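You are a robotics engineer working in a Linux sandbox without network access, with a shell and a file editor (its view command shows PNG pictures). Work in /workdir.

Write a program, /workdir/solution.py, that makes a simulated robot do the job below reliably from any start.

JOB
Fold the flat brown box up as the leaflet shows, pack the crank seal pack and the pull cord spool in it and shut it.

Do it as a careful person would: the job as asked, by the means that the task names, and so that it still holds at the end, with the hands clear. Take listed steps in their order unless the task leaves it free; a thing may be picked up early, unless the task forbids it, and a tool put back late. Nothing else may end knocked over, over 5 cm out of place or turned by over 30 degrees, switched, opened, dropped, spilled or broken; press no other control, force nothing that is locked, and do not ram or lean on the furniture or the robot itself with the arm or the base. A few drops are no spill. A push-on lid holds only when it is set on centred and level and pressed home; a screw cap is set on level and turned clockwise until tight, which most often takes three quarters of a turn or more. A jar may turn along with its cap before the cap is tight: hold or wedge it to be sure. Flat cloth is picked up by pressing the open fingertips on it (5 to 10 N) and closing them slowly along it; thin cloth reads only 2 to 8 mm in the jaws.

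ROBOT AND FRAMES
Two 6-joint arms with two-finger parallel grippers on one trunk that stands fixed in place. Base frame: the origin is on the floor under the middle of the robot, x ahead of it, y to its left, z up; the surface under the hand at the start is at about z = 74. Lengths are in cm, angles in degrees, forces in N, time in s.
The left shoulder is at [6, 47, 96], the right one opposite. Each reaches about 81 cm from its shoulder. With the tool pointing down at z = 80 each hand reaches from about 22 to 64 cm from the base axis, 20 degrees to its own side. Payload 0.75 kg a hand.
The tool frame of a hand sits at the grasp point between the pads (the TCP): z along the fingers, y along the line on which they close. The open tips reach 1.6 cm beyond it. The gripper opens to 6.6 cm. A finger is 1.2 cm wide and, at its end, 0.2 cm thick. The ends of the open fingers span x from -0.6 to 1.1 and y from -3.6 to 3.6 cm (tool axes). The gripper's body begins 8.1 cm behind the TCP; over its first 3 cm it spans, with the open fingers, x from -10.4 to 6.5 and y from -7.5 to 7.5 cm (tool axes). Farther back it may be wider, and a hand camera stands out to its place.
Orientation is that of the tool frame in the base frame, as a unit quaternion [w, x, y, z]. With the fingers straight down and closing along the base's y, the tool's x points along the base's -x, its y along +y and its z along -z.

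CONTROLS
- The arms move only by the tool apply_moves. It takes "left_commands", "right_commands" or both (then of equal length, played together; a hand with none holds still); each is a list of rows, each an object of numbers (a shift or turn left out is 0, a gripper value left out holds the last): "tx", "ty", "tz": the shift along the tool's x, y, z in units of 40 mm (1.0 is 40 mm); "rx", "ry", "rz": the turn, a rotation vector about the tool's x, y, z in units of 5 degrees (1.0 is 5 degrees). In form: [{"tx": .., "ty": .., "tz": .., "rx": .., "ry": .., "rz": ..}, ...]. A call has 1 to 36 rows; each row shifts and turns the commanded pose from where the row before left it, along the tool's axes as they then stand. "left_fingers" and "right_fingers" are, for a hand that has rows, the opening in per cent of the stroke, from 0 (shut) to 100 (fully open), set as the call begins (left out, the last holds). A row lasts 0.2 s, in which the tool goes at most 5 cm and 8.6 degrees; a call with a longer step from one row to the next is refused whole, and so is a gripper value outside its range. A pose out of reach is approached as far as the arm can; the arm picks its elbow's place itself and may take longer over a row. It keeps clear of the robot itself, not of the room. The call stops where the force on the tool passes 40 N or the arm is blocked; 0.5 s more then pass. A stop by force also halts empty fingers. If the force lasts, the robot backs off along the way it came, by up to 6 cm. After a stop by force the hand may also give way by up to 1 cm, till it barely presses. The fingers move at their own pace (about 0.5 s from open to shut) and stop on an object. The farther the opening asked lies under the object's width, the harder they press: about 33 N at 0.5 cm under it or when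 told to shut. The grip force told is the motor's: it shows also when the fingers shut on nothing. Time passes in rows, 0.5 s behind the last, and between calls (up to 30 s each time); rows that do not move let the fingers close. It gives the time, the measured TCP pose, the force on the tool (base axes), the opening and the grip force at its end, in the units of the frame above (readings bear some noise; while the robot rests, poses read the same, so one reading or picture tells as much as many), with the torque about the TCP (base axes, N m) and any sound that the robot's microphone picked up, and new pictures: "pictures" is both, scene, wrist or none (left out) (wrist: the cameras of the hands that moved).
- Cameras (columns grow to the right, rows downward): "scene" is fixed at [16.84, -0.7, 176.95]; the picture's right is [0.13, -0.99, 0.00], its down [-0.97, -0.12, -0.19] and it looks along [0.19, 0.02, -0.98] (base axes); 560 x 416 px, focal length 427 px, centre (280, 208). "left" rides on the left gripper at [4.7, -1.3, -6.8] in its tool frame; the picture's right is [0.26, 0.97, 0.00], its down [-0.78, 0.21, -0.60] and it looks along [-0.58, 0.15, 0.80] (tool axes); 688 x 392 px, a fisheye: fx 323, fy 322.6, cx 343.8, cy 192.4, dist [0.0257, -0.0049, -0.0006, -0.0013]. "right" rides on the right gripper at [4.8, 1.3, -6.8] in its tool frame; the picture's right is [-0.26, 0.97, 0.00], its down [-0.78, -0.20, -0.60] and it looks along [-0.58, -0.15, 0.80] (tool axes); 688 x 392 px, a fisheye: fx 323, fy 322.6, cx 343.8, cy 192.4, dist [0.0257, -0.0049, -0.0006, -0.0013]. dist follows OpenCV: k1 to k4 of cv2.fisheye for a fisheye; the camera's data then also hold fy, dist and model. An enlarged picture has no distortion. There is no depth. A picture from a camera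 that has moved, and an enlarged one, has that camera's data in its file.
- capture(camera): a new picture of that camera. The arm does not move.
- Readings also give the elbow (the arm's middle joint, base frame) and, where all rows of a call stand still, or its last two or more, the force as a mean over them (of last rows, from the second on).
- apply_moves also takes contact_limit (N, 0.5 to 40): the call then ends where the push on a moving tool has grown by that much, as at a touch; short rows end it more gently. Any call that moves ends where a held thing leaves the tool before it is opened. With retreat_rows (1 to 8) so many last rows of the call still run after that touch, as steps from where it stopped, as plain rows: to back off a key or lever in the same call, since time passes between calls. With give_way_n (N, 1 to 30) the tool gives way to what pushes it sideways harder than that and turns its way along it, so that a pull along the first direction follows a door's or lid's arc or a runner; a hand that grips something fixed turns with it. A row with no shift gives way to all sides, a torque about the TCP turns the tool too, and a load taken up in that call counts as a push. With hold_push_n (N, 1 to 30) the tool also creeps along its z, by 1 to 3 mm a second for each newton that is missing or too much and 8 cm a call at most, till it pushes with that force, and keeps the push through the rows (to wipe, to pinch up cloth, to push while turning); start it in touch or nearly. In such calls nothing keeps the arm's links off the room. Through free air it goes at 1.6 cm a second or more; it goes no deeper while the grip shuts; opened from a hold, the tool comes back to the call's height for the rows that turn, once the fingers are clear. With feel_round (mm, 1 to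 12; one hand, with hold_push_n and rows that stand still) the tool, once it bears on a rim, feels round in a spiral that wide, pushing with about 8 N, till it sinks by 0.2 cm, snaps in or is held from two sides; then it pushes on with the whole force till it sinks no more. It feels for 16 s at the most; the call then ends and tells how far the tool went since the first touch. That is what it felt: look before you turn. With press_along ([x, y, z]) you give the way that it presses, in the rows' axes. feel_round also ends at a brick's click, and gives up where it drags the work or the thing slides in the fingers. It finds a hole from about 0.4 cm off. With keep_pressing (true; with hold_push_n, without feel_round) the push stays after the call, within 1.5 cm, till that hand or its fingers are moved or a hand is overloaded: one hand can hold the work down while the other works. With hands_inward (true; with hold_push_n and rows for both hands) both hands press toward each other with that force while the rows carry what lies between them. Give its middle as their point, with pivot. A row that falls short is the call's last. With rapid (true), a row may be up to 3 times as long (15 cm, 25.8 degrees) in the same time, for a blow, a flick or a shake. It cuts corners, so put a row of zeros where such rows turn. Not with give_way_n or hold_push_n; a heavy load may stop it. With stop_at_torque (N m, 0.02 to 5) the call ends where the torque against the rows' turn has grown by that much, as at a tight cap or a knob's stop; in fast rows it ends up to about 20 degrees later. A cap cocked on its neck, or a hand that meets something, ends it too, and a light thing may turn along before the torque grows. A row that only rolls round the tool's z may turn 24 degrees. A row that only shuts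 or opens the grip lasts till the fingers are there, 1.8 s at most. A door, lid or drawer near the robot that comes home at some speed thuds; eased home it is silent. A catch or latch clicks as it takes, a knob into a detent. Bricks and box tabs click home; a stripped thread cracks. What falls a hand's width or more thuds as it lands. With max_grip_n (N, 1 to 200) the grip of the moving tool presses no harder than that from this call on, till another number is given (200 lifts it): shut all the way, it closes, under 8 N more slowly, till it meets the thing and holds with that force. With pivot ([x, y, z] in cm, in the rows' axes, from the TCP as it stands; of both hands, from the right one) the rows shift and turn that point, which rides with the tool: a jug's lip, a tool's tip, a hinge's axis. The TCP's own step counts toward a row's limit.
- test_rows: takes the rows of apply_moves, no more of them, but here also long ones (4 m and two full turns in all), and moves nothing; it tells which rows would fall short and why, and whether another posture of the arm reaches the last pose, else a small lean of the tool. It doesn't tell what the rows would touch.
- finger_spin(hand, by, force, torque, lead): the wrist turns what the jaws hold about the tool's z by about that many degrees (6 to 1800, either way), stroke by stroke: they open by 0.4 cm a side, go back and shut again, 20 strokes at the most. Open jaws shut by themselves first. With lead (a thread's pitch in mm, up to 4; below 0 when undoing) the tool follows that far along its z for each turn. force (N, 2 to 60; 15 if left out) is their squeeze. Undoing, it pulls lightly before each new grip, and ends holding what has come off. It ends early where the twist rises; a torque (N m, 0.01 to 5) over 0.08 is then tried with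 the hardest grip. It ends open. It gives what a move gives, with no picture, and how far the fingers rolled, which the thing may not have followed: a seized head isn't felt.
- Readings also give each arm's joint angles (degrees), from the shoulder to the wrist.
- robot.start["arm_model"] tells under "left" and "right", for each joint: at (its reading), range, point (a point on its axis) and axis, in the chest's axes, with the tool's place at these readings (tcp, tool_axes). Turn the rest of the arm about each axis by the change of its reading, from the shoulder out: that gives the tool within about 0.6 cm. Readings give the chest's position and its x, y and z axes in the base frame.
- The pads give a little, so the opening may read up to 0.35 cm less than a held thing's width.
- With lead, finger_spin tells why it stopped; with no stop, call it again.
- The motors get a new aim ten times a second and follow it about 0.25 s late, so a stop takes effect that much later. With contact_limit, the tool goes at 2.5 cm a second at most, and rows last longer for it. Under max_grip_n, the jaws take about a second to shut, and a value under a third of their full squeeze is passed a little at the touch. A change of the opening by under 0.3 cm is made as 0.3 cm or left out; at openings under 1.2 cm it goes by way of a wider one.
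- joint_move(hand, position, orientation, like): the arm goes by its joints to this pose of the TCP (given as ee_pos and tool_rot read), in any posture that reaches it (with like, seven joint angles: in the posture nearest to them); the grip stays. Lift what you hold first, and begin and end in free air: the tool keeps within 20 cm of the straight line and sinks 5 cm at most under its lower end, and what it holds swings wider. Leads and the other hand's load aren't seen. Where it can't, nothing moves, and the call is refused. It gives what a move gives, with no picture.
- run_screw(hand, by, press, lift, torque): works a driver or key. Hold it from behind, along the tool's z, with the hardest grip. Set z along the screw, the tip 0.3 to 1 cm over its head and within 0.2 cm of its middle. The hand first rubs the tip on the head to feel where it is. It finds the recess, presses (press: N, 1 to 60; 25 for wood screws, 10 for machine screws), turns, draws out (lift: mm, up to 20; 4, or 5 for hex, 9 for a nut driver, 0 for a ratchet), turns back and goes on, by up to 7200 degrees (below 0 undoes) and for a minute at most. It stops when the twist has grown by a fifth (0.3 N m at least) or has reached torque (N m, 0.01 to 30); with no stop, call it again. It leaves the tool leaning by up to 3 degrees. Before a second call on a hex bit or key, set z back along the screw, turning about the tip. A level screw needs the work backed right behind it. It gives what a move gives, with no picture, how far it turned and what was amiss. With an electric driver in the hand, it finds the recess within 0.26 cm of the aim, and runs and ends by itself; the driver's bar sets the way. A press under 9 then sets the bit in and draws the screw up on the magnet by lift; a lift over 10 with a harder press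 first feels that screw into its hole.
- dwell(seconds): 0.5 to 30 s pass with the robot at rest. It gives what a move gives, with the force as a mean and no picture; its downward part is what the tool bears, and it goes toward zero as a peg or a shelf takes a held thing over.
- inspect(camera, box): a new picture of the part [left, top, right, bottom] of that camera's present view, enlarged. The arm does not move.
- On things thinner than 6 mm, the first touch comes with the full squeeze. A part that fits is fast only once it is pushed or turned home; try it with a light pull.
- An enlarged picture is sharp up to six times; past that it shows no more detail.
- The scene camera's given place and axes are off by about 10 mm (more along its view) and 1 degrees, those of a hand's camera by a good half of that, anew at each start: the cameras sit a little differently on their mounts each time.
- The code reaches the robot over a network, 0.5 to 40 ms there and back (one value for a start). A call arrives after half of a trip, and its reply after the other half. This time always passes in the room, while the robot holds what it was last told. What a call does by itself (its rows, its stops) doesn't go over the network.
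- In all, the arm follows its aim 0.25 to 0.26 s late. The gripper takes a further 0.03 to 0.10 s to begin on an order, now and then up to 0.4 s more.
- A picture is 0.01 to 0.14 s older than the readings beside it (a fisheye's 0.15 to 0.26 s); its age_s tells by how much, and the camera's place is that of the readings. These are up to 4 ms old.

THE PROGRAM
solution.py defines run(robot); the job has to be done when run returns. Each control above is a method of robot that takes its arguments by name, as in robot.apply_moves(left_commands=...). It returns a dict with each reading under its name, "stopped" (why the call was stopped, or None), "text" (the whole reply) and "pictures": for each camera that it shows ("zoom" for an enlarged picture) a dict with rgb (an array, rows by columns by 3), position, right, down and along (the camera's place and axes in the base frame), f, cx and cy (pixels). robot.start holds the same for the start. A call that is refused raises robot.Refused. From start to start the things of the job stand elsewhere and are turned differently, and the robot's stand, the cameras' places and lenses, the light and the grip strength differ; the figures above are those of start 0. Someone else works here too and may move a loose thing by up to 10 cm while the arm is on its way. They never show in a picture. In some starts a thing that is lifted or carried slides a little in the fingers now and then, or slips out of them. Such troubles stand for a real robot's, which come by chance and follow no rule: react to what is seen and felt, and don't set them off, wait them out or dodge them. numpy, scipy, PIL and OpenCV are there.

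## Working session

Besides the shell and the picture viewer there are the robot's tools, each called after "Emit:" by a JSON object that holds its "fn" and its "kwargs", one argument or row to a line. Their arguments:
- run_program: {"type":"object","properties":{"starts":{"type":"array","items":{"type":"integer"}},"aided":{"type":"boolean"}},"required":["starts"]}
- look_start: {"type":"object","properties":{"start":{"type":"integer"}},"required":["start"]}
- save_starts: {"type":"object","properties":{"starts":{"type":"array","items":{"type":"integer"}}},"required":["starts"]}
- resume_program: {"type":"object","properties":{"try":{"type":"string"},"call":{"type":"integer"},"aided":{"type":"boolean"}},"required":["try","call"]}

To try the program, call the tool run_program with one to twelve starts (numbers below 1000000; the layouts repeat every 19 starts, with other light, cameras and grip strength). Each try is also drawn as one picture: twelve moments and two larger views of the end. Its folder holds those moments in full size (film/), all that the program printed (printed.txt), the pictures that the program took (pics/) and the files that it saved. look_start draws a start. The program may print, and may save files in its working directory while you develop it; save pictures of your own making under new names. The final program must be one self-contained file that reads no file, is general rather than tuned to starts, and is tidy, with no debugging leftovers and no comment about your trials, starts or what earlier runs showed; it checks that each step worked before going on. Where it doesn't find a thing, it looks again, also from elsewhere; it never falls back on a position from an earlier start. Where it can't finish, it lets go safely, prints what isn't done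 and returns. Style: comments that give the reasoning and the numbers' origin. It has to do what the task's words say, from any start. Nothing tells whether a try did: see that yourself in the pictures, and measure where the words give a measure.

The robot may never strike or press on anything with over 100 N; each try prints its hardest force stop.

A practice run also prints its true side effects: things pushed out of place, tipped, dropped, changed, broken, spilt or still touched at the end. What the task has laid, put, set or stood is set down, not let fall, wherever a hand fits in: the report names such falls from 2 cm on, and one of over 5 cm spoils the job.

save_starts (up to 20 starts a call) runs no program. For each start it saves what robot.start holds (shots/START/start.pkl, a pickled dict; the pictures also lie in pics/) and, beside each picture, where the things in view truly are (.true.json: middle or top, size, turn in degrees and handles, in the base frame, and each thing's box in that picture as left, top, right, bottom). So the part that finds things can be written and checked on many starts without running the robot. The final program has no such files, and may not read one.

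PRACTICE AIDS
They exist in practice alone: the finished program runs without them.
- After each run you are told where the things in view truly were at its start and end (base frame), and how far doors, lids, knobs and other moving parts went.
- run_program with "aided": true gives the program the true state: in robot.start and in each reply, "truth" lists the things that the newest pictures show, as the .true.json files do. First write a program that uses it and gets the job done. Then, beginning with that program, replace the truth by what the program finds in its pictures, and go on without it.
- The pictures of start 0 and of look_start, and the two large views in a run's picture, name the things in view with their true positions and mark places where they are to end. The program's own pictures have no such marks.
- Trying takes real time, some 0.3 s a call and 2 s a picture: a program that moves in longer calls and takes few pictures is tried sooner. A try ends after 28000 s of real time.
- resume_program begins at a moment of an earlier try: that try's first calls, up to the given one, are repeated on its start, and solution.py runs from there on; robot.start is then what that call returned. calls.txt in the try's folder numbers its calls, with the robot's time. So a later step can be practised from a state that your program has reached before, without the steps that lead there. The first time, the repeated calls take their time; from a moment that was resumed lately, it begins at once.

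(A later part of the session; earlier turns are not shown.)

Emit:
{"fn": "run_program", "kwargs": {
  "starts": [100,101,102,103,104,105,106,107,108,109,110,111]
}}

```text
start 100: the program ran to its end; ended at 873 s after 527 calls; force stops 0; side effects: none; picture: runs/068_start100/film.png
truly, at the start (base frame, cm): flat brown box middle [37.3, 10.1, 74.1], turned -1.0 degrees; crank seal pack middle [42.9, -27.1, 74.9], turned 149.0 degrees; flat brown box inside top [37.3, 10.2, 74.3], turned -1.0 degrees; pull cord spool middle [41.2, -16.9, 75.0], turned -87.0 degrees; flat brown box inner wall middle [37.1, -6.9, 74.1], turned to -0.0 degrees (shut 90.0, open 0.0); flat brown box wall top middle [37.1, -3.8, 74.1], turned to -0.0 degrees (shut 90.0, open 0.0); flat brown box front wall middle [37.2, -0.5, 74.1], turned to -0.0 degrees (shut 90.0, open 0.0); flat brown box left side middle [25.7, 10.2, 74.1], turned to -0.0 degrees (shut 90.0, open 0.0); flat brown box left front ear middle [25.6, -0.1, 74.1], turned to -0.0 degrees (shut 90.0, open 0.0); flat brown box right front ear middle [48.7, -0.3, 74.1], turned to -0.0 degrees (shut 90.0, open 0.0); flat brown box left back ear middle [25.9, 20.5, 74.1], turned to 0.0 degrees (shut 90.0, open 0.0); flat brown box back wall middle [37.4, 20.6, 74.1], turned to -0.0 degrees (shut 90.0, open 0.0); flat brown box right side middle [48.8, 9.9, 74.1], turned to -0.0 degrees (shut 90.0, open 0.0); flat brown box right back ear middle [49.0, 20.2, 74.1], turned to 0.0 degrees (shut 90.0, open 0.0); flat brown box left lid wing middle [27.1, 31.2, 74.1], turned to 0.0 degrees (shut 90.0, open 0.0); flat brown box lid middle [37.5, 30.7, 74.1], turned to 0.0 degrees (shut 90.0, open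 0.0)
truly, at the end (base frame, cm): flat brown box inside top [35.5, 0.4, 74.3], turned -10.0 degrees; flat brown box wall top middle [34.1, -7.0, 80.0], turned to 81.4 degrees (shut 90.0, open 0.0); flat brown box left back ear middle [31.1, 8.5, 77.1], turned to 89.5 degrees (shut 90.0, open 0.0); flat brown box back wall middle [36.8, 7.9, 77.1], turned to 87.9 degrees (shut 90.0, open 0.0); flat brown box front wall middle [34.1, -7.3, 77.1], turned to 89.6 degrees (shut 90.0, open 0.0); flat brown box inner wall middle [34.2, -6.6, 77.2], turned to 98.1 degrees (shut 90.0, open 0.0)
truly, parts that move: flat brown box inner wall turns from 90 (shut) to 0 (open) degrees: -0 at the start, -0 to 109.1 on the way, 98.1 at the end; flat brown box wall top turns from 90 (shut) to 0 (open) degrees: -0 at the start, -0.7 to 97.1 on the way, 81.4 at the end; flat brown box front wall turns from 90 (shut) to 0 (open) degrees: -0 at the start, -0.3 to 90.5 on the way, 89.6 at the end; flat brown box left side turns from 90 (shut) to 0 (open) degrees: -0 at the start, -0 to 153.9 on the way, 89.8 at the end; flat brown box left front ear turns from 90 (shut) to 0 (open) degrees: -0 at the start, -55.1 to 153.5 on the way, 89.6 at the end; flat brown box right front ear turns from 90 (shut) to 0 (open) degrees: -0 at the start, -70.7 to 155.1 on the way, 89.6 at the end; flat brown box left back ear turns from 90 (shut) to 0 (open) degrees: 0 at the start, -55 to 154.8 on the way, 89.5 at the end; flat brown box back wall turns from 90 (shut) to 0 (open) degrees: -0 at the start, -1 to 90.4 on the way, 87.9 at the end
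The box is folded, packed and shut.

start 101: the program ran to its end; ended at 969 s after 603 calls; force stops 0; side effects: none; picture: runs/068_start101/film.png
truly, at the start (base frame, cm): flat brown box middle [28.7, 2.8, 74.1], turned -16.0 degrees; crank seal pack middle [52.1, -11.7, 74.9], turned 59.0 degrees; flat brown box inside top [28.7, 2.9, 74.3], turned -16.0 degrees; pull cord spool middle [45.9, -24.3, 75.0], turned 31.0 degrees; flat brown box right side middle [39.8, -0.5, 74.1], turned to -0.0 degrees (shut 90.0, open 0.0); flat brown box right back ear middle [42.6, 9.4, 74.1], turned to 0.0 degrees (shut 90.0, open 0.0); flat brown box back wall middle [31.6, 12.9, 74.1], turned to -0.0 degrees (shut 90.0, open 0.0); flat brown box right front ear middle [36.9, -10.3, 74.1], turned to -0.0 degrees (shut 90.0, open 0.0); flat brown box inner wall middle [23.9, -13.6, 74.1], turned to -0.0 degrees (shut 90.0, open 0.0); flat brown box front wall middle [25.7, -7.4, 74.1], turned to -0.0 degrees (shut 90.0, open 0.0); flat brown box wall top middle [24.8, -10.5, 74.1], turned to -0.0 degrees (shut 90.0, open 0.0); flat brown box left side middle [17.6, 6.0, 74.1], turned to -0.0 degrees (shut 90.0, open 0.0); flat brown box lid middle [34.5, 22.6, 74.1], turned to 0.0 degrees (shut 90.0, open 0.0); flat brown box right lid wing middle [44.5, 20.0, 74.1], turned to 0.0 degrees (shut 90.0, open 0.0); flat brown box left back ear middle [20.5, 15.8, 74.1], turned to 0.0 degrees (shut 90.0, open 0.0); flat brown box left front ear middle [14.7, -3.9, 74.1], turned to -0.0 degrees (shut 90.0, open 0.0)
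truly, at the end (base frame, cm): flat brown box inside top [36.0, -3.7, 74.3], turned -10.0 degrees; flat brown box wall top middle [34.6, -11.1, 80.0], turned to 80.5 degrees (shut 90.0, open 0.0); flat brown box front wall middle [34.6, -11.5, 77.1], turned to 89.6 degrees (shut 90.0, open 0.0); flat brown box inner wall middle [34.7, -10.8, 77.2], turned to 98.7 degrees (shut 90.0, open 0.0); leaflet middle [59.5, 25.7, 87.3], turned -87.0 degrees; flat brown box lid middle [36.1, -3.2, 79.6], turned to 94.4 degrees (shut 90.0, open 0.0); flat brown box left back ear middle [31.7, 4.3, 77.1], turned to 89.5 degrees (shut 90.0, open 0.0)
truly, parts that move: flat brown box right side turns from 90 (shut) to 0 (open) degrees: -0 at the start, -0 to 158.5 on the way, 89.9 at the end; flat brown box right back ear turns from 90 (shut) to 0 (open) degrees: 0 at the start, -69.8 to 154.2 on the way, 89.5 at the end; flat brown box back wall turns from 90 (shut) to 0 (open) degrees: -0 at the start, -0.7 to 90.4 on the way, 88 at the end; flat brown box right front ear turns from 90 (shut) to 0 (open) degrees: -0 at the start, -69.8 to 153.5 on the way, 89.6 at the end; flat brown box inner wall turns from 90 (shut) to 0 (open) degrees: -0 at the start, -0 to 112.1 on the way, 98.7 at the end; flat brown box front wall turns from 90 (shut) to 0 (open) degrees: -0 at the start, -2.3 to 90.5 on the way, 89.6 at the end; flat brown box wall top turns from 90 (shut) to 0 (open) degrees: -0 at the start, -0.5 to 96.9 on the way, 80.5 at the end; flat brown box left side turns from 90 (shut) to 0 (open) degrees: -0 at the start, -0 to 150.6 on the way, 89.7 at the end
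Trouble: the right hand was stopped (out of reach)
The box is folded, packed and shut.

start 102: the program ran to its end; ended at 893 s after 538 calls; force stops 0; side effects: none; picture: runs/068_start102/film.png
truly, at the start (base frame, cm): flat brown box middle [39.4, 12.2, 74.1], turned 11.0 degrees; crank seal pack middle [49.7, -25.6, 74.9], turned -62.0 degrees; flat brown box inside top [39.3, 12.4, 74.3], turned 11.0 degrees; pull cord spool middle [38.9, -16.1, 75.0], turned 154.0 degrees; flat brown box back wall middle [37.4, 22.6, 74.1], turned to -0.0 degrees (shut 90.0, open 0.0); flat brown box right side middle [50.7, 14.4, 74.1], turned to -0.0 degrees (shut 90.0, open 0.0); flat brown box left side middle [28.0, 10.0, 74.1], turned to 0.0 degrees (shut 90.0, open 0.0); flat brown box front wall middle [41.4, 1.8, 74.1], turned to -0.0 degrees (shut 90.0, open 0.0); flat brown box right back ear middle [48.8, 24.5, 74.1], turned to 0.0 degrees (shut 90.0, open 0.0); flat brown box left back ear middle [26.1, 20.1, 74.1], turned to 0.0 degrees (shut 90.0, open 0.0); flat brown box wall top middle [42.0, -1.3, 74.1], turned to -0.0 degrees (shut 90.0, open 0.0); flat brown box right front ear middle [52.6, 4.3, 74.1], turned to -0.0 degrees (shut 90.0, open 0.0); flat brown box left front ear middle [30.0, 0.0, 74.1], turned to -0.0 degrees (shut 90.0, open 0.0); flat brown box lid middle [35.5, 32.5, 74.1], turned to 0.0 degrees (shut 90.0, open 0.0); flat brown box inner wall middle [42.6, -4.5, 74.1], turned to -0.0 degrees (shut 90.0, open 0.0); flat brown box right lid wing middle [45.6, 34.8, 74.1], turned to 0.0 degrees (shut 90.0, open 0.0)
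truly, at the end (base frame, cm): flat brown box inside top [36.2, 0.0, 74.3], turned -10.0 degrees; flat brown box wall top middle [34.9, -7.4, 80.0], turned to 80.7 degrees (shut 90.0, open 0.0); flat brown box left back ear middle [31.9, 8.1, 77.1], turned to 89.5 degrees (shut 90.0, open 0.0); flat brown box front wall middle [34.8, -7.7, 77.1], turned to 89.6 degrees (shut 90.0, open 0.0); flat brown box inner wall middle [34.9, -7.0, 77.2], turned to 98.5 degrees (shut 90.0, open 0.0); flat brown box back wall middle [37.6, 7.5, 77.1], turned to 88.0 degrees (shut 90.0, open 0.0); flat brown box lid flap middle [35.0, -6.6, 76.8], turned to 85.2 degrees (shut 90.0, open 0.0)
truly, parts that move: flat brown box back wall turns from 90 (shut) to 0 (open) degrees: -0 at the start, -2.3 to 90.4 on the way, 88 at the end; flat brown box right side turns from 90 (shut) to 0 (open) degrees: -0 at the start, -0 to 158.4 on the way, 89.9 at the end; flat brown box left side turns from 90 (shut) to 0 (open) degrees: 0 at the start, 0 to 156.1 on the way, 89.9 at the end; flat brown box front wall turns from 90 (shut) to 0 (open) degrees: -0 at the start, -0.5 to 90.5 on the way, 89.6 at the end; flat brown box right back ear turns from 90 (shut) to 0 (open) degrees: 0 at the start, -69.3 to 154.3 on the way, 89.4 at the end; flat brown box left back ear turns from 90 (shut) to 0 (open) degrees: 0 at the start, -62 to 155.3 on the way, 89.5 at the end; flat brown box wall top turns from 90 (shut) to 0 (open) degrees: -0 at the start, -0.4 to 97.5 on the way, 80.7 at the end; flat brown box right front ear turns from 90 (shut) to 0 (open) degrees: -0 at the start, -69.3 to 155.7 on the way, 89.6 at the end
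Trouble: the right hand's grip reads 0.32 cm
The box is folded, packed and shut.

start 103: the program ran to its end; ended at 965 s after 561 calls; force stops 1, the hardest at 48 N; side effects: none; picture: runs/068_start103/film.png
truly, at the start (base frame, cm): flat brown box middle [28.1, 8.7, 74.1], turned -37.0 degrees; crank seal pack middle [34.2, -18.2, 74.9], turned -53.0 degrees; flat brown box inside top [28.2, 8.8, 74.3], turned -37.0 degrees; pull cord spool middle [47.6, -17.6, 75.0], turned 134.0 degrees; flat brown box right front ear middle [31.2, -6.5, 74.1], turned to -0.0 degrees (shut 90.0, open 0.0); flat brown box right side middle [37.4, 1.8, 74.1], turned to -0.0 degrees (shut 90.0, open 0.0); flat brown box inner wall middle [17.9, -5.0, 74.1], turned to -0.0 degrees (shut 90.0, open 0.0); flat brown box wall top middle [19.8, -2.4, 74.1], turned to -0.0 degrees (shut 90.0, open 0.0); flat brown box front wall middle [21.8, 0.2, 74.1], turned to -0.0 degrees (shut 90.0, open 0.0); flat brown box left side middle [18.8, 15.5, 74.1], turned to -0.0 degrees (shut 90.0, open 0.0); flat brown box back wall middle [34.4, 17.1, 74.1], turned to -0.0 degrees (shut 90.0, open 0.0); flat brown box left back ear middle [24.9, 23.8, 74.1], turned to 0.0 degrees (shut 90.0, open 0.0); flat brown box right back ear middle [43.5, 10.0, 74.1], turned to 0.0 degrees (shut 90.0, open 0.0); flat brown box lid middle [40.4, 25.2, 74.1], turned to -0.0 degrees (shut 90.0, open 0.0); flat brown box left lid wing middle [32.2, 31.7, 74.1], turned to 0.0 degrees (shut 90.0, open 0.0); flat brown box right lid wing middle [48.9, 19.3, 74.1], turned to 0.0 degrees (shut 90.0, open 0.0)
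truly, at the end (base frame, cm): flat brown box middle [38.5, 0.2, 74.1], turned 0.0 degrees; flat brown box inside top [38.5, 0.4, 74.3], turned 0.0 degrees; flat brown box wall top middle [38.5, -7.2, 80.0], turned to 80.1 degrees (shut 90.0, open 0.0); flat brown box left back ear middle [32.8, 7.5, 77.1], turned to 89.8 degrees (shut 90.0, open 0.0); flat brown box left lid wing middle [30.5, 0.7, 77.4], turned to 94.3 degrees (shut 90.0, open 0.0); flat brown box front wall middle [38.5, -7.5, 77.1], turned to 89.6 degrees (shut 90.0, open 0.0); flat brown box left side middle [29.8, 0.2, 77.1], turned to 89.7 degrees (shut 90.0, open 0.0); flat brown box inner wall middle [38.5, -6.8, 77.2], turned to 99.1 degrees (shut 90.0, open 0.0); flat brown box back wall middle [38.5, 7.9, 77.1], turned to 88.0 degrees (shut 90.0, open 0.0); flat brown box lid middle [38.5, 0.9, 79.6], turned to 94.7 degrees (shut 90.0, open 0.0)
truly, parts that move: flat brown box right front ear turns from 90 (shut) to 0 (open) degrees: -0 at the start, -61.2 to 152.5 on the way, 89.6 at the end; flat brown box right side turns from 90 (shut) to 0 (open) degrees: -0 at the start, -0 to 155.8 on the way, 89.7 at the end; flat brown box inner wall turns from 90 (shut) to 0 (open) degrees: -0 at the start, -0 to 110.1 on the way, 99.1 at the end; flat brown box wall top turns from 90 (shut) to 0 (open) degrees: -0 at the start, -0.5 to 97 on the way, 80.1 at the end; flat brown box front wall turns from 90 (shut) to 0 (open) degrees: -0 at the start, -0.9 to 90.5 on the way, 89.6 at the end; flat brown box left side turns from 90 (shut) to 0 (open) degrees: -0 at the start, -0 to 149.3 on the way, 89.7 at the end; flat brown box back wall turns from 90 (shut) to 0 (open) degrees: -0 at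 the start, -1.1 to 90.4 on the way, 88 at the end; flat brown box left back ear turns from 90 (shut) to 0 (open) degrees: 0 at the start, -37.4 to 155.9 on the way, 89.8 at the end
Trouble: the right hand was stopped (stopped in row 6 (right hand): the force on the tool passed its limit at 48 N (the readings are from after the stop); the commanded pose is now the measured one)
The box is folded, packed and shut.

start 104: the program ran to its end; ended at 808 s after 497 calls; force stops 0; side effects: none; picture: runs/068_start104/film.png
truly, at the start (base frame, cm): flat brown box middle [34.0, -1.9, 74.1], turned -17.0 degrees; crank seal pack middle [52.0, -24.9, 74.9], turned -6.0 degrees; flat brown box inside top [34.0, -1.7, 74.3], turned -17.0 degrees; pull cord spool middle [25.4, -29.8, 75.0], turned -65.0 degrees; flat brown box left side middle [22.9, 1.4, 74.1], turned to -0.0 degrees (shut 90.0, open 0.0); flat brown box left back ear middle [25.8, 11.3, 74.1], turned to 0.0 degrees (shut 90.0, open 0.0); flat brown box back wall middle [37.0, 8.3, 74.1], turned to -0.0 degrees (shut 90.0, open 0.0); flat brown box left front ear middle [20.0, -8.4, 74.1], turned to -0.0 degrees (shut 90.0, open 0.0); flat brown box front wall middle [30.9, -12.0, 74.1], turned to -0.0 degrees (shut 90.0, open 0.0); flat brown box wall top middle [30.0, -15.1, 74.1], turned to -0.0 degrees (shut 90.0, open 0.0); flat brown box right side middle [45.1, -5.2, 74.1], turned to -0.0 degrees (shut 90.0, open 0.0); flat brown box inner wall middle [29.1, -18.2, 74.1], turned to -0.0 degrees (shut 90.0, open 0.0); flat brown box right back ear middle [48.0, 4.6, 74.1], turned to 0.0 degrees (shut 90.0, open 0.0); flat brown box lid middle [39.9, 17.9, 74.1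], turned to 0.0 degrees (shut 90.0, open 0.0); flat brown box right front ear middle [42.1, -15.0, 74.1], turned to -0.0 degrees (shut 90.0, open 0.0); flat brown box left lid wing middle [30.0, 21.2, 74.1], turned to 0.0 degrees (shut 90.0, open 0.0)
truly, at the end (base frame, cm): flat brown box inside top [35.8, 0.7, 74.3], turned -10.0 degrees; flat brown box wall top middle [34.4, -6.7, 80.0], turned to 80.6 degrees (shut 90.0, open 0.0); flat brown box left back ear middle [31.4, 8.8, 77.1], turned to 89.5 degrees (shut 90.0, open 0.0); flat brown box back wall middle [37.2, 8.2, 77.1], turned to 87.9 degrees (shut 90.0, open 0.0); flat brown box front wall middle [34.4, -7.0, 77.1], turned to 89.6 degrees (shut 90.0, open 0.0); flat brown box inner wall middle [34.5, -6.3, 77.2], turned to 98.6 degrees (shut 90.0, open 0.0); flat brown box lid flap middle [34.6, -5.8, 77.1], turned to 86.2 degrees (shut 90.0, open 0.0)
truly, parts that move: flat brown box left side turns from 90 (shut) to 0 (open) degrees: -0 at the start, -0 to 150.8 on the way, 89.5 at the end; flat brown box left back ear turns from 90 (shut) to 0 (open) degrees: 0 at the start, -43.4 to 155.2 on the way, 89.5 at the end; flat brown box back wall turns from 90 (shut) to 0 (open) degrees: -0 at the start, -1.7 to 90.4 on the way, 87.9 at the end; flat brown box left front ear turns from 90 (shut) to 0 (open) degrees: -0 at the start, -43.4 to 152.4 on the way, 89.6 at the end; flat brown box front wall turns from 90 (shut) to 0 (open) degrees: -0 at the start, -0 to 90.5 on the way, 89.6 at the end; flat brown box wall top turns from 90 (shut) to 0 (open) degrees: -0 at the start, -0.6 to 97.3 on the way, 80.6 at the end; flat brown box right side turns from 90 (shut) to 0 (open) degrees: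 -0 at the start, -0 to 158.4 on the way, 90 at the end; flat brown box inner wall turns from 90 (shut) to 0 (open) degrees: -0 at the start, -0 to 110.3 on the way, 98.6 at the end
The box is folded, packed and shut.

start 105: the program ran to its end; ended at 976 s after 611 calls; force stops 4, the hardest at 46 N; side effects: none; picture: runs/068_start105/film.png
truly, at the start (base frame, cm): flat brown box middle [47.7, 7.9, 74.1], turned -23.0 degrees; crank seal pack middle [43.1, -22.4, 74.9], turned 102.0 degrees; flat brown box inside top [47.7, 8.1, 74.3], turned -23.0 degrees; pull cord spool middle [54.1, -19.8, 75.0], turned 163.0 degrees; flat brown box inner wall middle [40.9, -7.7, 74.1], turned to -0.0 degrees (shut 90.0, open 0.0); flat brown box wall top middle [42.2, -4.7, 74.1], turned to -0.0 degrees (shut 90.0, open 0.0); flat brown box front wall middle [43.5, -1.8, 74.1], turned to -0.0 degrees (shut 90.0, open 0.0); flat brown box left front ear middle [33.0, 3.1, 74.1], turned to -0.0 degrees (shut 90.0, open 0.0); flat brown box left side middle [37.1, 12.5, 74.1], turned to -0.0 degrees (shut 90.0, open 0.0); flat brown box right front ear middle [54.2, -6.1, 74.1], turned to -0.0 degrees (shut 90.0, open 0.0); flat brown box left back ear middle [41.1, 21.9, 74.1], turned to 0.0 degrees (shut 90.0, open 0.0); flat brown box back wall middle [51.9, 17.7, 74.1], turned to -0.0 degrees (shut 90.0, open 0.0); flat brown box right side middle [58.3, 3.4, 74.1], turned to -0.0 degrees (shut 90.0, open 0.0); flat brown box left lid wing middle [46.4, 31.3, 74.1], turned to 0.0 degrees (shut 90.0, open 0.0)
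truly, at the end (base frame, cm): flat brown box middle [40.2, -3.1, 74.1], turned -2.0 degrees; crank seal pack middle [38.0, -2.8, 75.2], turned 88.0 degrees; flat brown box inside top [40.2, -3.0, 74.3], turned -2.0 degrees; pull cord spool middle [44.4, -2.9, 75.3], turned 162.0 degrees; flat brown box left lid wing middle [32.6, 15.5, 82.3], turned to 93.8 degrees (shut 90.0, open 0.0); flat brown box lid flap middle [40.9, 22.6, 85.9], turned to 57.3 degrees (shut 90.0, open 0.0); flat brown box wall top middle [40.0, -10.5, 80.0], turned to 80.5 degrees (shut 90.0, open 0.0); flat brown box lid middle [40.7, 16.0, 80.2], turned to -0.7 degrees (shut 90.0, open 0.0); flat brown box front wall middle [39.9, -10.8, 77.1], turned to 89.6 degrees (shut 90.0, open 0.0); flat brown box left back ear middle [34.6, 4.4, 77.1], turned to 89.1 degrees (shut 90.0, open 0.0); flat brown box inner wall middle [40.0, -10.1, 77.2], turned to 98.7 degrees (shut 90.0, open 0.0); flat brown box left side middle [31.5, -2.9, 77.1], turned to 89.7 degrees (shut 90.0, open 0.0)
truly, parts that move: flat brown box inner wall turns from 90 (shut) to 0 (open) degrees: -0 at the start, -0 to 109.3 on the way, 98.7 at the end; flat brown box wall top turns from 90 (shut) to 0 (open) degrees: -0 at the start, -0.5 to 97.6 on the way, 80.5 at the end; flat brown box front wall turns from 90 (shut) to 0 (open) degrees: -0 at the start, -0.2 to 90.5 on the way, 89.6 at the end; flat brown box left front ear turns from 90 (shut) to 0 (open) degrees: -0 at the start, -38.8 to 155.1 on the way, 89.6 at the end; flat brown box left side turns from 90 (shut) to 0 (open) degrees: -0 at the start, -0 to 149.6 on the way, 89.7 at the end; flat brown box right front ear turns from 90 (shut) to 0 (open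) degrees: -0 at the start, -71.4 to 154.5 on the way, 89.6 at the end; flat brown box left back ear turns from 90 (shut) to 0 (open) degrees: 0 at the start, -38.7 to 155.9 on the way, 89.1 at the end; flat brown box back wall turns from 90 (shut) to 0 (open) degrees: -0 at the start, -0.7 to 90.4 on the way, 28 at the end
Trouble: the left hand was stopped (stopped in row 2 (right hand): the force on the tool passed its limit at 40 N (the readings are from after the stop); the commanded pose is now the measured one)
Trouble: the left hand was stopped (stopped in row 8 (left hand): the force on the tool passed its limit at 40 N (the readings are from after the stop); the commanded pose is now the measured one)
Trouble: the left hand was stopped (stopped in row 5 (left hand): the force on the tool passed its limit at 46 N (the readings are from after the stop); the commanded pose is now the measured one)
Trouble: the left hand was stopped (stopped in row 6 (left hand): the force on the tool passed its limit at 40 N (the readings are from after the stop); the commanded pose is now the measured one)
Trouble: failed to shut the lid
Not done: shut the lid

start 106: the program ran to its end; ended at 818 s after 511 calls; force stops 0; side effects: none; picture: runs/068_start106/film.png
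truly, at the start (base frame, cm): flat brown box middle [35.0, 1.1, 74.1], turned 30.0 degrees; crank seal pack middle [30.7, -30.8, 74.9], turned -128.0 degrees; flat brown box inside top [34.9, 1.2, 74.3], turned 30.0 degrees; pull cord spool middle [56.2, -28.8, 75.0], turned -178.0 degrees; flat brown box back wall middle [29.7, 10.2, 74.1], turned to -0.0 degrees (shut 90.0, open 0.0); flat brown box left side middle [25.1, -4.8, 74.1], turned to 0.0 degrees (shut 90.0, open 0.0); flat brown box left back ear middle [19.9, 4.1, 74.1], turned to 0.0 degrees (shut 90.0, open 0.0); flat brown box front wall middle [40.4, -8.0, 74.1], turned to -0.0 degrees (shut 90.0, open 0.0); flat brown box right side middle [45.0, 6.9, 74.1], turned to -0.0 degrees (shut 90.0, open 0.0); flat brown box lid middle [24.6, 18.9, 74.1], turned to -0.0 degrees (shut 90.0, open 0.0); flat brown box left front ear middle [30.3, -13.6, 74.1], turned to -0.0 degrees (shut 90.0, open 0.0); flat brown box right back ear middle [39.8, 15.8, 74.1], turned to 0.0 degrees (shut 90.0, open 0.0); flat brown box left lid wing middle [15.4, 13.9, 74.1], turned to 0.0 degrees (shut 90.0, open 0.0); flat brown box wall top middle [42.0, -10.8, 74.1], turned to -0.0 degrees (shut 90.0, open 0.0); flat brown box inner wall middle [43.7, -13.6, 74.1], turned to -0.0 degrees (shut 90.0, open 0.0); flat brown box right front ear middle [50.2, -1.9, 74.1], turned to -0.0 degrees (shut 90.0, open 0.0)
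truly, at the end (base frame, cm): flat brown box wall top middle [38.0, -7.8, 80.0], turned to 80.5 degrees (shut 90.0, open 0.0); flat brown box front wall middle [38.0, -8.1, 77.1], turned to 89.6 degrees (shut 90.0, open 0.0); flat brown box inner wall middle [38.1, -7.4, 77.2], turned to 98.7 degrees (shut 90.0, open 0.0); flat brown box left back ear middle [33.1, 7.2, 77.1], turned to 89.8 degrees (shut 90.0, open 0.0); flat brown box lid flap middle [38.1, -6.9, 76.9], turned to 85.3 degrees (shut 90.0, open 0.0); flat brown box back wall middle [38.8, 7.3, 77.1], turned to 88.0 degrees (shut 90.0, open 0.0)
truly, parts that move: flat brown box back wall turns from 90 (shut) to 0 (open) degrees: -0 at the start, -0.8 to 90.4 on the way, 88 at the end; flat brown box left side turns from 90 (shut) to 0 (open) degrees: 0 at the start, 0 to 151.3 on the way, 89.7 at the end; flat brown box left back ear turns from 90 (shut) to 0 (open) degrees: 0 at the start, -45.5 to 155.1 on the way, 89.8 at the end; flat brown box front wall turns from 90 (shut) to 0 (open) degrees: -0 at the start, -0 to 90.5 on the way, 89.6 at the end; flat brown box right side turns from 90 (shut) to 0 (open) degrees: -0 at the start, -0 to 156.1 on the way, 89.8 at the end; flat brown box lid turns from 90 (shut) to 0 (open) degrees: -0 at the start, -3 to 94.5 on the way, 94.5 at the end; flat brown box left front ear turns from 90 (shut) to 0 (open) degrees: -0 at the start, -45.5 to 155.9 on the way, 89.6 at the end; flat brown box right back ear turns from 90 (shut) to 0 (open) degrees: 0 at the start, -61.7 to 153.7 on the way, 89.4 at the end
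The box is folded, packed and shut.

start 107: the program ran to its end; ended at 1012 s after 609 calls; force stops 0; side effects: none; picture: runs/068_start107/film.png
truly, at the start (base frame, cm): flat brown box middle [38.0, 4.9, 74.1], turned 31.0 degrees; crank seal pack middle [41.0, -20.0, 74.9], turned -10.0 degrees; flat brown box inside top [37.9, 5.0, 74.3], turned 31.0 degrees; pull cord spool middle [46.1, -29.5, 75.0], turned -60.0 degrees; flat brown box back wall middle [32.5, 14.0, 74.1], turned to -0.0 degrees (shut 90.0, open 0.0); flat brown box left side middle [28.1, -1.1, 74.1], turned to -0.0 degrees (shut 90.0, open 0.0); flat brown box left back ear middle [22.8, 7.7, 74.1], turned to 0.0 degrees (shut 90.0, open 0.0); flat brown box front wall middle [43.4, -4.2, 74.1], turned to -0.0 degrees (shut 90.0, open 0.0); flat brown box right side middle [47.9, 10.9, 74.1], turned to -0.0 degrees (shut 90.0, open 0.0); flat brown box left front ear middle [33.4, -9.9, 74.1], turned to -0.0 degrees (shut 90.0, open 0.0); flat brown box right back ear middle [42.6, 19.6, 74.1], turned to 0.0 degrees (shut 90.0, open 0.0); flat brown box wall top middle [45.1, -6.9, 74.1], turned to -0.0 degrees (shut 90.0, open 0.0); flat brown box lid middle [27.4, 22.6, 74.1], turned to -0.0 degrees (shut 90.0, open 0.0); flat brown box right front ear middle [53.2, 2.1, 74.1], turned to -0.0 degrees (shut 90.0, open 0.0); flat brown box inner wall middle [46.8, -9.7, 74.1], turned to -0.0 degrees (shut 90.0, open 0.0); flat brown box left lid wing middle [18.3, 17.5, 74.1], turned to 0.0 degrees (shut 90.0, open 0.0)
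truly, at the end (base frame, cm): flat brown box inside top [35.8, 0.2, 74.3], turned -11.0 degrees; flat brown box wall top middle [34.4, -7.2, 80.0], turned to 80.2 degrees (shut 90.0, open 0.0); flat brown box left back ear middle [31.5, 8.3, 77.1], turned to 89.5 degrees (shut 90.0, open 0.0); flat brown box front wall middle [34.3, -7.5, 77.1], turned to 89.6 degrees (shut 90.0, open 0.0); flat brown box inner wall middle [34.4, -6.8, 77.2], turned to 99.0 degrees (shut 90.0, open 0.0); flat brown box back wall middle [37.2, 7.7, 77.1], turned to 88.0 degrees (shut 90.0, open 0.0); flat brown box lid flap middle [34.5, -6.3, 76.9], turned to 85.6 degrees (shut 90.0, open 0.0)
truly, parts that move: flat brown box back wall turns from 90 (shut) to 0 (open) degrees: -0 at the start, -2.6 to 90.4 on the way, 88 at the end; flat brown box left side turns from 90 (shut) to 0 (open) degrees: -0 at the start, -0 to 154 on the way, 90 at the end; flat brown box left back ear turns from 90 (shut) to 0 (open) degrees: 0 at the start, -55 to 155.7 on the way, 89.5 at the end; flat brown box front wall turns from 90 (shut) to 0 (open) degrees: -0 at the start, -0.1 to 90.5 on the way, 89.6 at the end; flat brown box right side turns from 90 (shut) to 0 (open) degrees: -0 at the start, -0 to 157.8 on the way, 90 at the end; flat brown box left front ear turns from 90 (shut) to 0 (open) degrees: -0 at the start, -55 to 154.8 on the way, 89.6 at the end; flat brown box right back ear turns from 90 (shut) to 0 (open) degrees: 0 at the start, -67.3 to 154.6 on the way, 89.4 at the end; flat brown box wall top turns from 90 (shut) to 0 (open) degrees: -0 at the start, -0.5 to 97.3 on the way, 80.2 at the end
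Trouble: carrying the pull cord spool was stopped (stopped in row 13 (right hand): the held thing left the tool; the commanded pose is now the measured one)
The box is folded, packed and shut.

start 108: the program ran to its end; ended at 1000 s after 607 calls; force stops 1, the hardest at 40 N; side effects: none; picture: runs/068_start108/film.png
truly, at the start (base frame, cm): flat brown box middle [42.2, 2.8, 74.1], turned 15.0 degrees; crank seal pack middle [49.2, -23.1, 74.9], turned -154.0 degrees; flat brown box inside top [42.2, 3.0, 74.3], turned 15.0 degrees; pull cord spool middle [30.8, -18.2, 75.0], turned -35.0 degrees; flat brown box left front ear middle [33.8, -10.1, 74.1], turned to -0.0 degrees (shut 90.0, open 0.0); flat brown box inner wall middle [46.8, -13.6, 74.1], turned to -0.0 degrees (shut 90.0, open 0.0); flat brown box wall top middle [45.9, -10.5, 74.1], turned to -0.0 degrees (shut 90.0, open 0.0); flat brown box front wall middle [45.1, -7.4, 74.1], turned to -0.0 degrees (shut 90.0, open 0.0); flat brown box left back ear middle [28.4, 9.6, 74.1], turned to 0.0 degrees (shut 90.0, open 0.0); flat brown box left side middle [31.1, -0.3, 74.1], turned to -0.0 degrees (shut 90.0, open 0.0); flat brown box left lid wing middle [26.6, 20.3, 74.1], turned to 0.0 degrees (shut 90.0, open 0.0); flat brown box back wall middle [39.4, 13.0, 74.1], turned to -0.0 degrees (shut 90.0, open 0.0); flat brown box right front ear middle [56.1, -4.0, 74.1], turned to -0.0 degrees (shut 90.0, open 0.0); flat brown box lid middle [36.7, 22.7, 74.1], turned to 0.0 degrees (shut 90.0, open 0.0); flat brown box right back ear middle [50.6, 15.8, 74.1], turned to 0.0 degrees (shut 90.0, open 0.0); flat brown box right side middle [53.4, 5.9, 74.1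], turned to -0.0 degrees (shut 90.0, open 0.0)
truly, at the end (base frame, cm): flat brown box middle [36.4, 2.2, 74.1], turned -2.0 degrees; flat brown box inside top [36.4, 2.3, 74.3], turned -2.0 degrees; flat brown box left back ear middle [31.0, 9.7, 77.1], turned to 89.5 degrees (shut 90.0, open 0.0); flat brown box back wall middle [36.7, 9.9, 77.1], turned to 88.0 degrees (shut 90.0, open 0.0); flat brown box wall top middle [36.1, -5.2, 80.0], turned to 80.5 degrees (shut 90.0, open 0.0); flat brown box lid middle [36.5, 2.9, 79.7], turned to 94.3 degrees (shut 90.0, open 0.0); flat brown box front wall middle [36.1, -5.5, 77.1], turned to 89.6 degrees (shut 90.0, open 0.0); flat brown box inner wall middle [36.2, -4.8, 77.2], turned to 98.7 degrees (shut 90.0, open 0.0); flat brown box left lid wing middle [28.5, 2.9, 77.5], turned to 95.9 degrees (shut 90.0, open 0.0)
truly, parts that move: flat brown box left front ear turns from 90 (shut) to 0 (open) degrees: -0 at the start, -42.9 to 155.5 on the way, 89.6 at the end; flat brown box inner wall turns from 90 (shut) to 0 (open) degrees: -0 at the start, -0 to 109.8 on the way, 98.7 at the end; flat brown box wall top turns from 90 (shut) to 0 (open) degrees: -0 at the start, -0.5 to 97.3 on the way, 80.5 at the end; flat brown box front wall turns from 90 (shut) to 0 (open) degrees: -0 at the start, -3.8 to 90.5 on the way, 89.6 at the end; flat brown box left back ear turns from 90 (shut) to 0 (open) degrees: 0 at the start, -42.8 to 155.6 on the way, 89.5 at the end; flat brown box left side turns from 90 (shut) to 0 (open) degrees: -0 at the start, -0 to 150.6 on the way, 89.6 at the end; flat brown box left lid wing turns from 90 (shut) to 0 (open) degrees: 0 at the start, 0 to 162.6 on the way, 95.9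 at the end; flat brown box back wall turns from 90 (shut) to 0 (open) degrees: -0 at the start, -1 to 90.4 on the way, 88 at the end
Trouble: the left hand was stopped (stopped in row 6 (left hand): the force on the tool passed its limit at 40 N (the readings are from after the stop); the commanded pose is now the measured one)
The box is folded, packed and shut.

start 109: the program ran to its end; ended at 984 s after 589 calls; force stops 0; side effects: none; picture: runs/068_start109/film.png
truly, at the start (base frame, cm): flat brown box middle [26.8, 15.3, 74.1], turned 3.0 degrees; crank seal pack middle [44.5, -11.4, 74.9], turned 90.0 degrees; flat brown box inside top [26.8, 15.5, 74.3], turned 3.0 degrees; pull cord spool middle [51.0, 2.1, 75.0], turned 105.0 degrees; flat brown box inner wall middle [27.6, -1.7, 74.1], turned to -0.0 degrees (shut 90.0, open 0.0); flat brown box right back ear middle [37.9, 26.1, 74.1], turned to 0.0 degrees (shut 90.0, open 0.0); flat brown box wall top middle [27.4, 1.5, 74.1], turned to -0.0 degrees (shut 90.0, open 0.0); flat brown box right side middle [38.3, 15.9, 74.1], turned to -0.0 degrees (shut 90.0, open 0.0); flat brown box front wall middle [27.3, 4.8, 74.1], turned to -0.0 degrees (shut 90.0, open 0.0); flat brown box back wall middle [26.3, 25.9, 74.1], turned to -0.0 degrees (shut 90.0, open 0.0); flat brown box right front ear middle [38.8, 5.6, 74.1], turned to -0.0 degrees (shut 90.0, open 0.0); flat brown box right lid wing middle [36.2, 36.8, 74.1], turned to 0.0 degrees (shut 90.0, open 0.0); flat brown box left front ear middle [15.7, 4.6, 74.1], turned to -0.0 degrees (shut 90.0, open 0.0); flat brown box lid middle [25.9, 35.9, 74.1], turned to 0.0 degrees (shut 90.0, open 0.0); leaflet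 middle [62.8, 30.6, 87.3], turned -77.0 degrees; flat brown box left back ear middle [14.8, 25.1, 74.1], turned to 0.0 degrees (shut 90.0, open 0.0)
truly, at the end (base frame, cm): flat brown box middle [36.8, -4.3, 74.1], turned -9.0 degrees; flat brown box wall top middle [35.7, -11.5, 80.0], turned to 80.8 degrees (shut 90.0, open 0.0); flat brown box left side middle [28.3, -2.9, 77.1], turned to 90.1 degrees (shut 90.0, open 0.0); flat brown box left lid wing middle [28.8, -2.6, 77.5], turned to 90.5 degrees (shut 90.0, open 0.0); flat brown box front wall middle [35.6, -11.9, 77.1], turned to 89.6 degrees (shut 90.0, open 0.0); flat brown box inner wall middle [35.7, -11.2, 77.2], turned to 98.4 degrees (shut 90.0, open 0.0); flat brown box lid flap middle [35.8, -10.7, 77.0], turned to 85.9 degrees (shut 90.0, open 0.0); leaflet middle [62.8, 30.6, 87.3], turned -77.0 degrees; flat brown box lid middle [37.0, -3.6, 79.7], turned to 93.9 degrees (shut 90.0, open 0.0); flat brown box left back ear middle [32.4, 3.9, 77.0], turned to 89.5 degrees (shut 90.0, open 0.0)
truly, parts that move: flat brown box inner wall turns from 90 (shut) to 0 (open) degrees: -0 at the start, -0 to 109.2 on the way, 98.4 at the end; flat brown box right back ear turns from 90 (shut) to 0 (open) degrees: 0 at the start, -62.6 to 154.2 on the way, 89.4 at the end; flat brown box wall top turns from 90 (shut) to 0 (open) degrees: -0 at the start, -0.6 to 97.2 on the way, 80.8 at the end; flat brown box right side turns from 90 (shut) to 0 (open) degrees: -0 at the start, -0 to 156.3 on the way, 89.8 at the end; flat brown box front wall turns from 90 (shut) to 0 (open) degrees: -0 at the start, -0.1 to 90.5 on the way, 89.6 at the end; flat brown box back wall turns from 90 (shut) to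 0 (open) degrees: -0 at the start, -0.9 to 90.4 on the way, 87.9 at the end; flat brown box right front ear turns from 90 (shut) to 0 (open) degrees: -0 at the start, -62.6 to 154.5 on the way, 89.6 at the end; flat brown box right lid wing turns from 90 (shut) to 0 (open) degrees: 0 at the start, 0 to 164.2 on the way, 95.5 at the end
The box is folded, packed and shut.

start 110: the program ran to its end; ended at 1018 s after 610 calls; force stops 3, the hardest at 40 N; side effects: none; picture: runs/068_start110/film.png
truly, at the start (base frame, cm): flat brown box middle [42.8, 15.9, 74.1], turned 21.0 degrees; crank seal pack middle [39.6, -17.5, 74.9], turned -28.0 degrees; flat brown box inside top [42.8, 16.0, 74.3], turned 21.0 degrees; pull cord spool middle [53.0, -13.1, 75.0], turned 128.0 degrees; flat brown box left side middle [32.0, 11.7, 74.1], turned to -0.0 degrees (shut 90.0, open 0.0); flat brown box left front ear middle [35.7, 2.1, 74.1], turned to -0.0 degrees (shut 90.0, open 0.0); flat brown box left back ear middle [28.4, 21.3, 74.1], turned to 0.0 degrees (shut 90.0, open 0.0); flat brown box front wall middle [46.6, 6.0, 74.1], turned to -0.0 degrees (shut 90.0, open 0.0); flat brown box back wall middle [39.1, 25.7, 74.1], turned to -0.0 degrees (shut 90.0, open 0.0); flat brown box wall top middle [47.8, 2.9, 74.1], turned to -0.0 degrees (shut 90.0, open 0.0); flat brown box inner wall middle [48.9, 0.0, 74.1], turned to -0.0 degrees (shut 90.0, open 0.0); flat brown box left lid wing middle [25.6, 31.7, 74.1], turned to 0.0 degrees (shut 90.0, open 0.0); flat brown box right side middle [53.6, 20.0, 74.1], turned to -0.0 degrees (shut 90.0, open 0.0); flat brown box lid middle [35.5, 35.1, 74.1], turned to 0.0 degrees (shut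 90.0, open 0.0); flat brown box right front ear middle [57.3, 10.4, 74.1], turned to -0.0 degrees (shut 90.0, open 0.0); flat brown box right back ear middle [50.0, 29.6, 74.1], turned to 0.0 degrees (shut 90.0, open 0.0)
truly, at the end (base frame, cm): flat brown box middle [37.3, 1.4, 74.1], turned -4.0 degrees; crank seal pack middle [35.2, 2.2, 75.2], turned 86.0 degrees; flat brown box inside top [37.3, 1.6, 74.3], turned -4.0 degrees; pull cord spool middle [41.6, 1.1, 75.3], turned 120.0 degrees; flat brown box lid flap middle [39.2, 27.2, 85.7], turned to 58.2 degrees (shut 90.0, open 0.0); flat brown box left lid wing middle [30.6, 20.4, 82.3], turned to 93.0 degrees (shut 90.0, open 0.0); flat brown box lid middle [38.7, 20.5, 80.2], turned to -5.3 degrees (shut 90.0, open 0.0); flat brown box right lid wing middle [46.5, 19.3, 82.3], turned to 97.4 degrees (shut 90.0, open 0.0); flat brown box left back ear middle [32.1, 9.2, 77.1], turned to 88.9 degrees (shut 90.0, open 0.0); flat brown box back wall middle [38.0, 11.6, 75.6], turned to 30.7 degrees (shut 90.0, open 0.0); flat brown box wall top middle [36.8, -5.9, 80.0], turned to 79.7 degrees (shut 90.0, open 0.0); flat brown box right back ear middle [43.6, 8.4, 77.1], turned to 88.5 degrees (shut 90.0, open 0.0); flat brown box front wall middle [36.7, -6.2, 77.1], turned to 89.6 degrees (shut 90.0, open 0.0); flat brown box inner wall middle [36.8, -5.5, 77.2], turned to 99.5 degrees (shut 90.0, open 0.0)
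truly, parts that move: flat brown box left side turns from 90 (shut) to 0 (open) degrees: -0 at the start, -0 to 149.5 on the way, 88.7 at the end; flat brown box left front ear turns from 90 (shut) to 0 (open) degrees: -0 at the start, -38.5 to 156.3 on the way, 89.6 at the end; flat brown box left back ear turns from 90 (shut) to 0 (open) degrees: 0 at the start, -38.5 to 155.4 on the way, 88.9 at the end; flat brown box front wall turns from 90 (shut) to 0 (open) degrees: -0 at the start, -0 to 90.5 on the way, 89.6 at the end; flat brown box back wall turns from 90 (shut) to 0 (open) degrees: -0 at the start, -1 to 89.2 on the way, 30.7 at the end; flat brown box wall top turns from 90 (shut) to 0 (open) degrees: -0 at the start, -0.5 to 96.4 on the way, 79.7 at the end; flat brown box inner wall turns from 90 (shut) to 0 (open) degrees: -0 at the start, -0 to 107.6 on the way, 99.5 at the end; flat brown box left lid wing turns from 90 (shut) to 0 (open) degrees: 0 at the start, -0.1 to 162.3 on the way, 93 at the end
Trouble: the left hand was stopped (stopped in row 9 (left hand): the force on the tool passed its limit at 40 N (the readings are from after the stop); the commanded pose is now the measured one)
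Trouble: the left hand was stopped (stopped in row 9 (left hand): the force on the tool passed its limit at 40 N (the readings are from after the stop); the commanded pose is now the measured one)
Trouble: the left hand was stopped (stopped in row 6 (left hand): the force on the tool passed its limit at 40 N (the readings are from after the stop); the commanded pose is now the measured one)
Trouble: failed to shut the lid
Not done: shut the lid

start 111: the program ran to its end; ended at 921 s after 543 calls; force stops 0; side effects: none; picture: runs/068_start111/film.png
truly, at the start (base frame, cm): flat brown box middle [36.3, 8.7, 74.1], turned 24.0 degrees; crank seal pack middle [26.2, -19.9, 74.9], turned 95.0 degrees; flat brown box inside top [36.2, 8.8, 74.3], turned 24.0 degrees; pull cord spool middle [31.7, -31.3, 75.0], turned -26.0 degrees; flat brown box left side middle [25.8, 3.9, 74.1], turned to -0.0 degrees (shut 90.0, open 0.0); flat brown box left back ear middle [21.5, 13.2, 74.1], turned to 0.0 degrees (shut 90.0, open 0.0); flat brown box back wall middle [31.9, 18.3, 74.1], turned to -0.0 degrees (shut 90.0, open 0.0); flat brown box left front ear middle [30.1, -5.5, 74.1], turned to -0.0 degrees (shut 90.0, open 0.0); flat brown box left lid wing middle [18.1, 23.4, 74.1], turned to 0.0 degrees (shut 90.0, open 0.0); flat brown box inner wall middle [43.4, -6.8, 74.1], turned to -0.0 degrees (shut 90.0, open 0.0); flat brown box front wall middle [40.7, -1.0, 74.1], turned to -0.0 degrees (shut 90.0, open 0.0); flat brown box lid middle [27.8, 27.4, 74.1], turned to 0.0 degrees (shut 90.0, open 0.0); flat brown box wall top middle [42.0, -3.9, 74.1], turned to -0.0 degrees (shut 90.0, open 0.0); flat brown box right side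 middle [46.8, 13.5, 74.1], turned to -0.0 degrees (shut 90.0, open 0.0); flat brown box right back ear middle [42.6, 22.8, 74.1], turned to 0.0 degrees (shut 90.0, open 0.0); flat brown box right lid wing middle [37.1, 32.1, 74.1], turned to 0.0 degrees (shut 90.0, open 0.0)
truly, at the end (base frame, cm): flat brown box middle [38.6, -2.2, 74.1], turned -11.0 degrees; flat brown box inside top [38.7, -2.1, 74.3], turned -11.0 degrees; flat brown box wall top middle [37.3, -9.5, 80.0], turned to 80.9 degrees (shut 90.0, open 0.0); flat brown box front wall middle [37.2, -9.8, 77.1], turned to 89.6 degrees (shut 90.0, open 0.0); flat brown box inner wall middle [37.3, -9.1, 77.2], turned to 98.3 degrees (shut 90.0, open 0.0); flat brown box lid flap middle [37.4, -8.6, 76.9], turned to 85.5 degrees (shut 90.0, open 0.0); flat brown box left back ear middle [34.4, 6.1, 77.1], turned to 89.5 degrees (shut 90.0, open 0.0); flat brown box back wall middle [40.1, 5.4, 77.1], turned to 88.0 degrees (shut 90.0, open 0.0)
truly, parts that move: flat brown box left side turns from 90 (shut) to 0 (open) degrees: -0 at the start, -0 to 151.9 on the way, 89.6 at the end; flat brown box left back ear turns from 90 (shut) to 0 (open) degrees: 0 at the start, -47.7 to 153.8 on the way, 89.5 at the end; flat brown box back wall turns from 90 (shut) to 0 (open) degrees: -0 at the start, -0.8 to 90.4 on the way, 88 at the end; flat brown box left front ear turns from 90 (shut) to 0 (open) degrees: -0 at the start, -47.8 to 156.1 on the way, 89.6 at the end; flat brown box left lid wing turns from 90 (shut) to 0 (open) degrees: 0 at the start, 0 to 158.9 on the way, 91.3 at the end; flat brown box inner wall turns from 90 (shut) to 0 (open) degrees: -0 at the start, -0 to 110.8 on the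 way, 98.3 at the end; flat brown box front wall turns from 90 (shut) to 0 (open) degrees: -0 at the start, -0.4 to 90.5 on the way, 89.6 at the end; flat brown box lid turns from 90 (shut) to 0 (open) degrees: 0 at the start, -3.3 to 94.3 on the way, 94.3 at the end
Trouble: the right hand has met something
The box is folded, packed and shut.
```

```bash
cd /workdir; ls runs/068_start110 runs/068_start110/film; ls runs/068_start110/pics | tail -32 | tr '\n' ' '; tail -105 runs/068_start110/calls.txt | awk '{printf "%s:%s:%s ",$1,$2,substr($4,1,3)}'
```

```text
runs/068_start110:
calls.txt
film
film.png
pics
printed.txt
solution.py

runs/068_start110/film:
00_0s.png
01_181s.png
02_394s.png
03_521s.png
04_633s.png
05_705s.png
06_807s.png
07_865s.png
08_891s.png
09_931s.png
10_985s.png
11_1018s.png
585_scene.json 585_scene.png 586_left.json 586_left.png 587_right.json 587_right.png 600_scene.json 600_scene.png 601_left.json 601_left.png 602_right.json 602_right.png 607_scene.json 607_scene.png 608_left.json 608_left.png 612_scene.json 612_scene.png 613_left.json 613_left.png 614_right.json 614_right.png 627_scene.json 627_scene.png 628_left.json 628_left.png 629_right.json 629_right.png 634_scene.json 634_scene.png 635_left.json 635_left.png 506:863.9:app 507:864.9:dwe 508:864.9:cap 509:864.9:cap 510:866.1:dwe 511:866.1:cap 512:870.1:app 513:871.1:dwe 514:871.1:cap 515:871.2:cap 516:872.8:app 517:874.5:app 518:876.2:app 519:882.2:app 520:883.2:dwe 521:883.2:cap 522:884.9:app 523:886.4:app 524:887.8:app 525:890.1:app 526:891.1:dwe 527:891.1:cap 528:891.1:cap 529:894.1:app 530:898.2:app 531:899.2:dwe 532:899.3:cap 533:899.3:cap 534:899.4:cap 535:902.2:app 536:903.0:app 537:903.9:app 538:905.2:app 539:906.9:app 540:908.0:app 541:908.9:app 542:910.0:app 543:911.3:app 544:913.2:app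 545:914.5:app 546:915.5:dwe 547:915.5:cap 548:915.5:cap 549:915.6:cap 550:919.2:app 551:924.0:app 552:930.4:app 553:931.4:dwe 554:931.5:cap 555:931.5:cap 556:936.2:app 557:940.4:app 558:941.4:dwe 559:941.4:cap 560:941.4:cap 561:941.5:cap 562:944.8:app 563:945.5:app 564:946.4:app 565:947.8:app 566:949.5:app 567:950.6:app 568:951.3:app 569:952.4:app 570:953.8:app 571:955.5:app 572:956.6:app 573:957.6:dwe 574:957.6:cap 575:957.7:cap 576:957.7:cap 577:961.3:app 578:965.3:app 579:971.6:app 580:972.6:dwe 581:972.6:cap 582:972.7:cap 583:977.9:app 584:983.6:app 585:984.6:dwe 586:984.6:cap 587:984.7:cap 588:984.7:cap 589:987.1:app 590:987.8:app 591:988.7:app 592:990.0:app 593:991.8:app 594:992.9:app 595:993.6:app 596:994.7:app 597:996.0:app 598:997.8:app 599:998.9:app 600:999.9:dwe 601:999.9:cap 602:1000.0:cap 603:1000.0:cap 604:1003.8:app 605:1008.5:app 606:1013.6:app 607:1014.6:dwe 608:1014.6:cap 609:1014.6:cap 610:1017.8:app 
```

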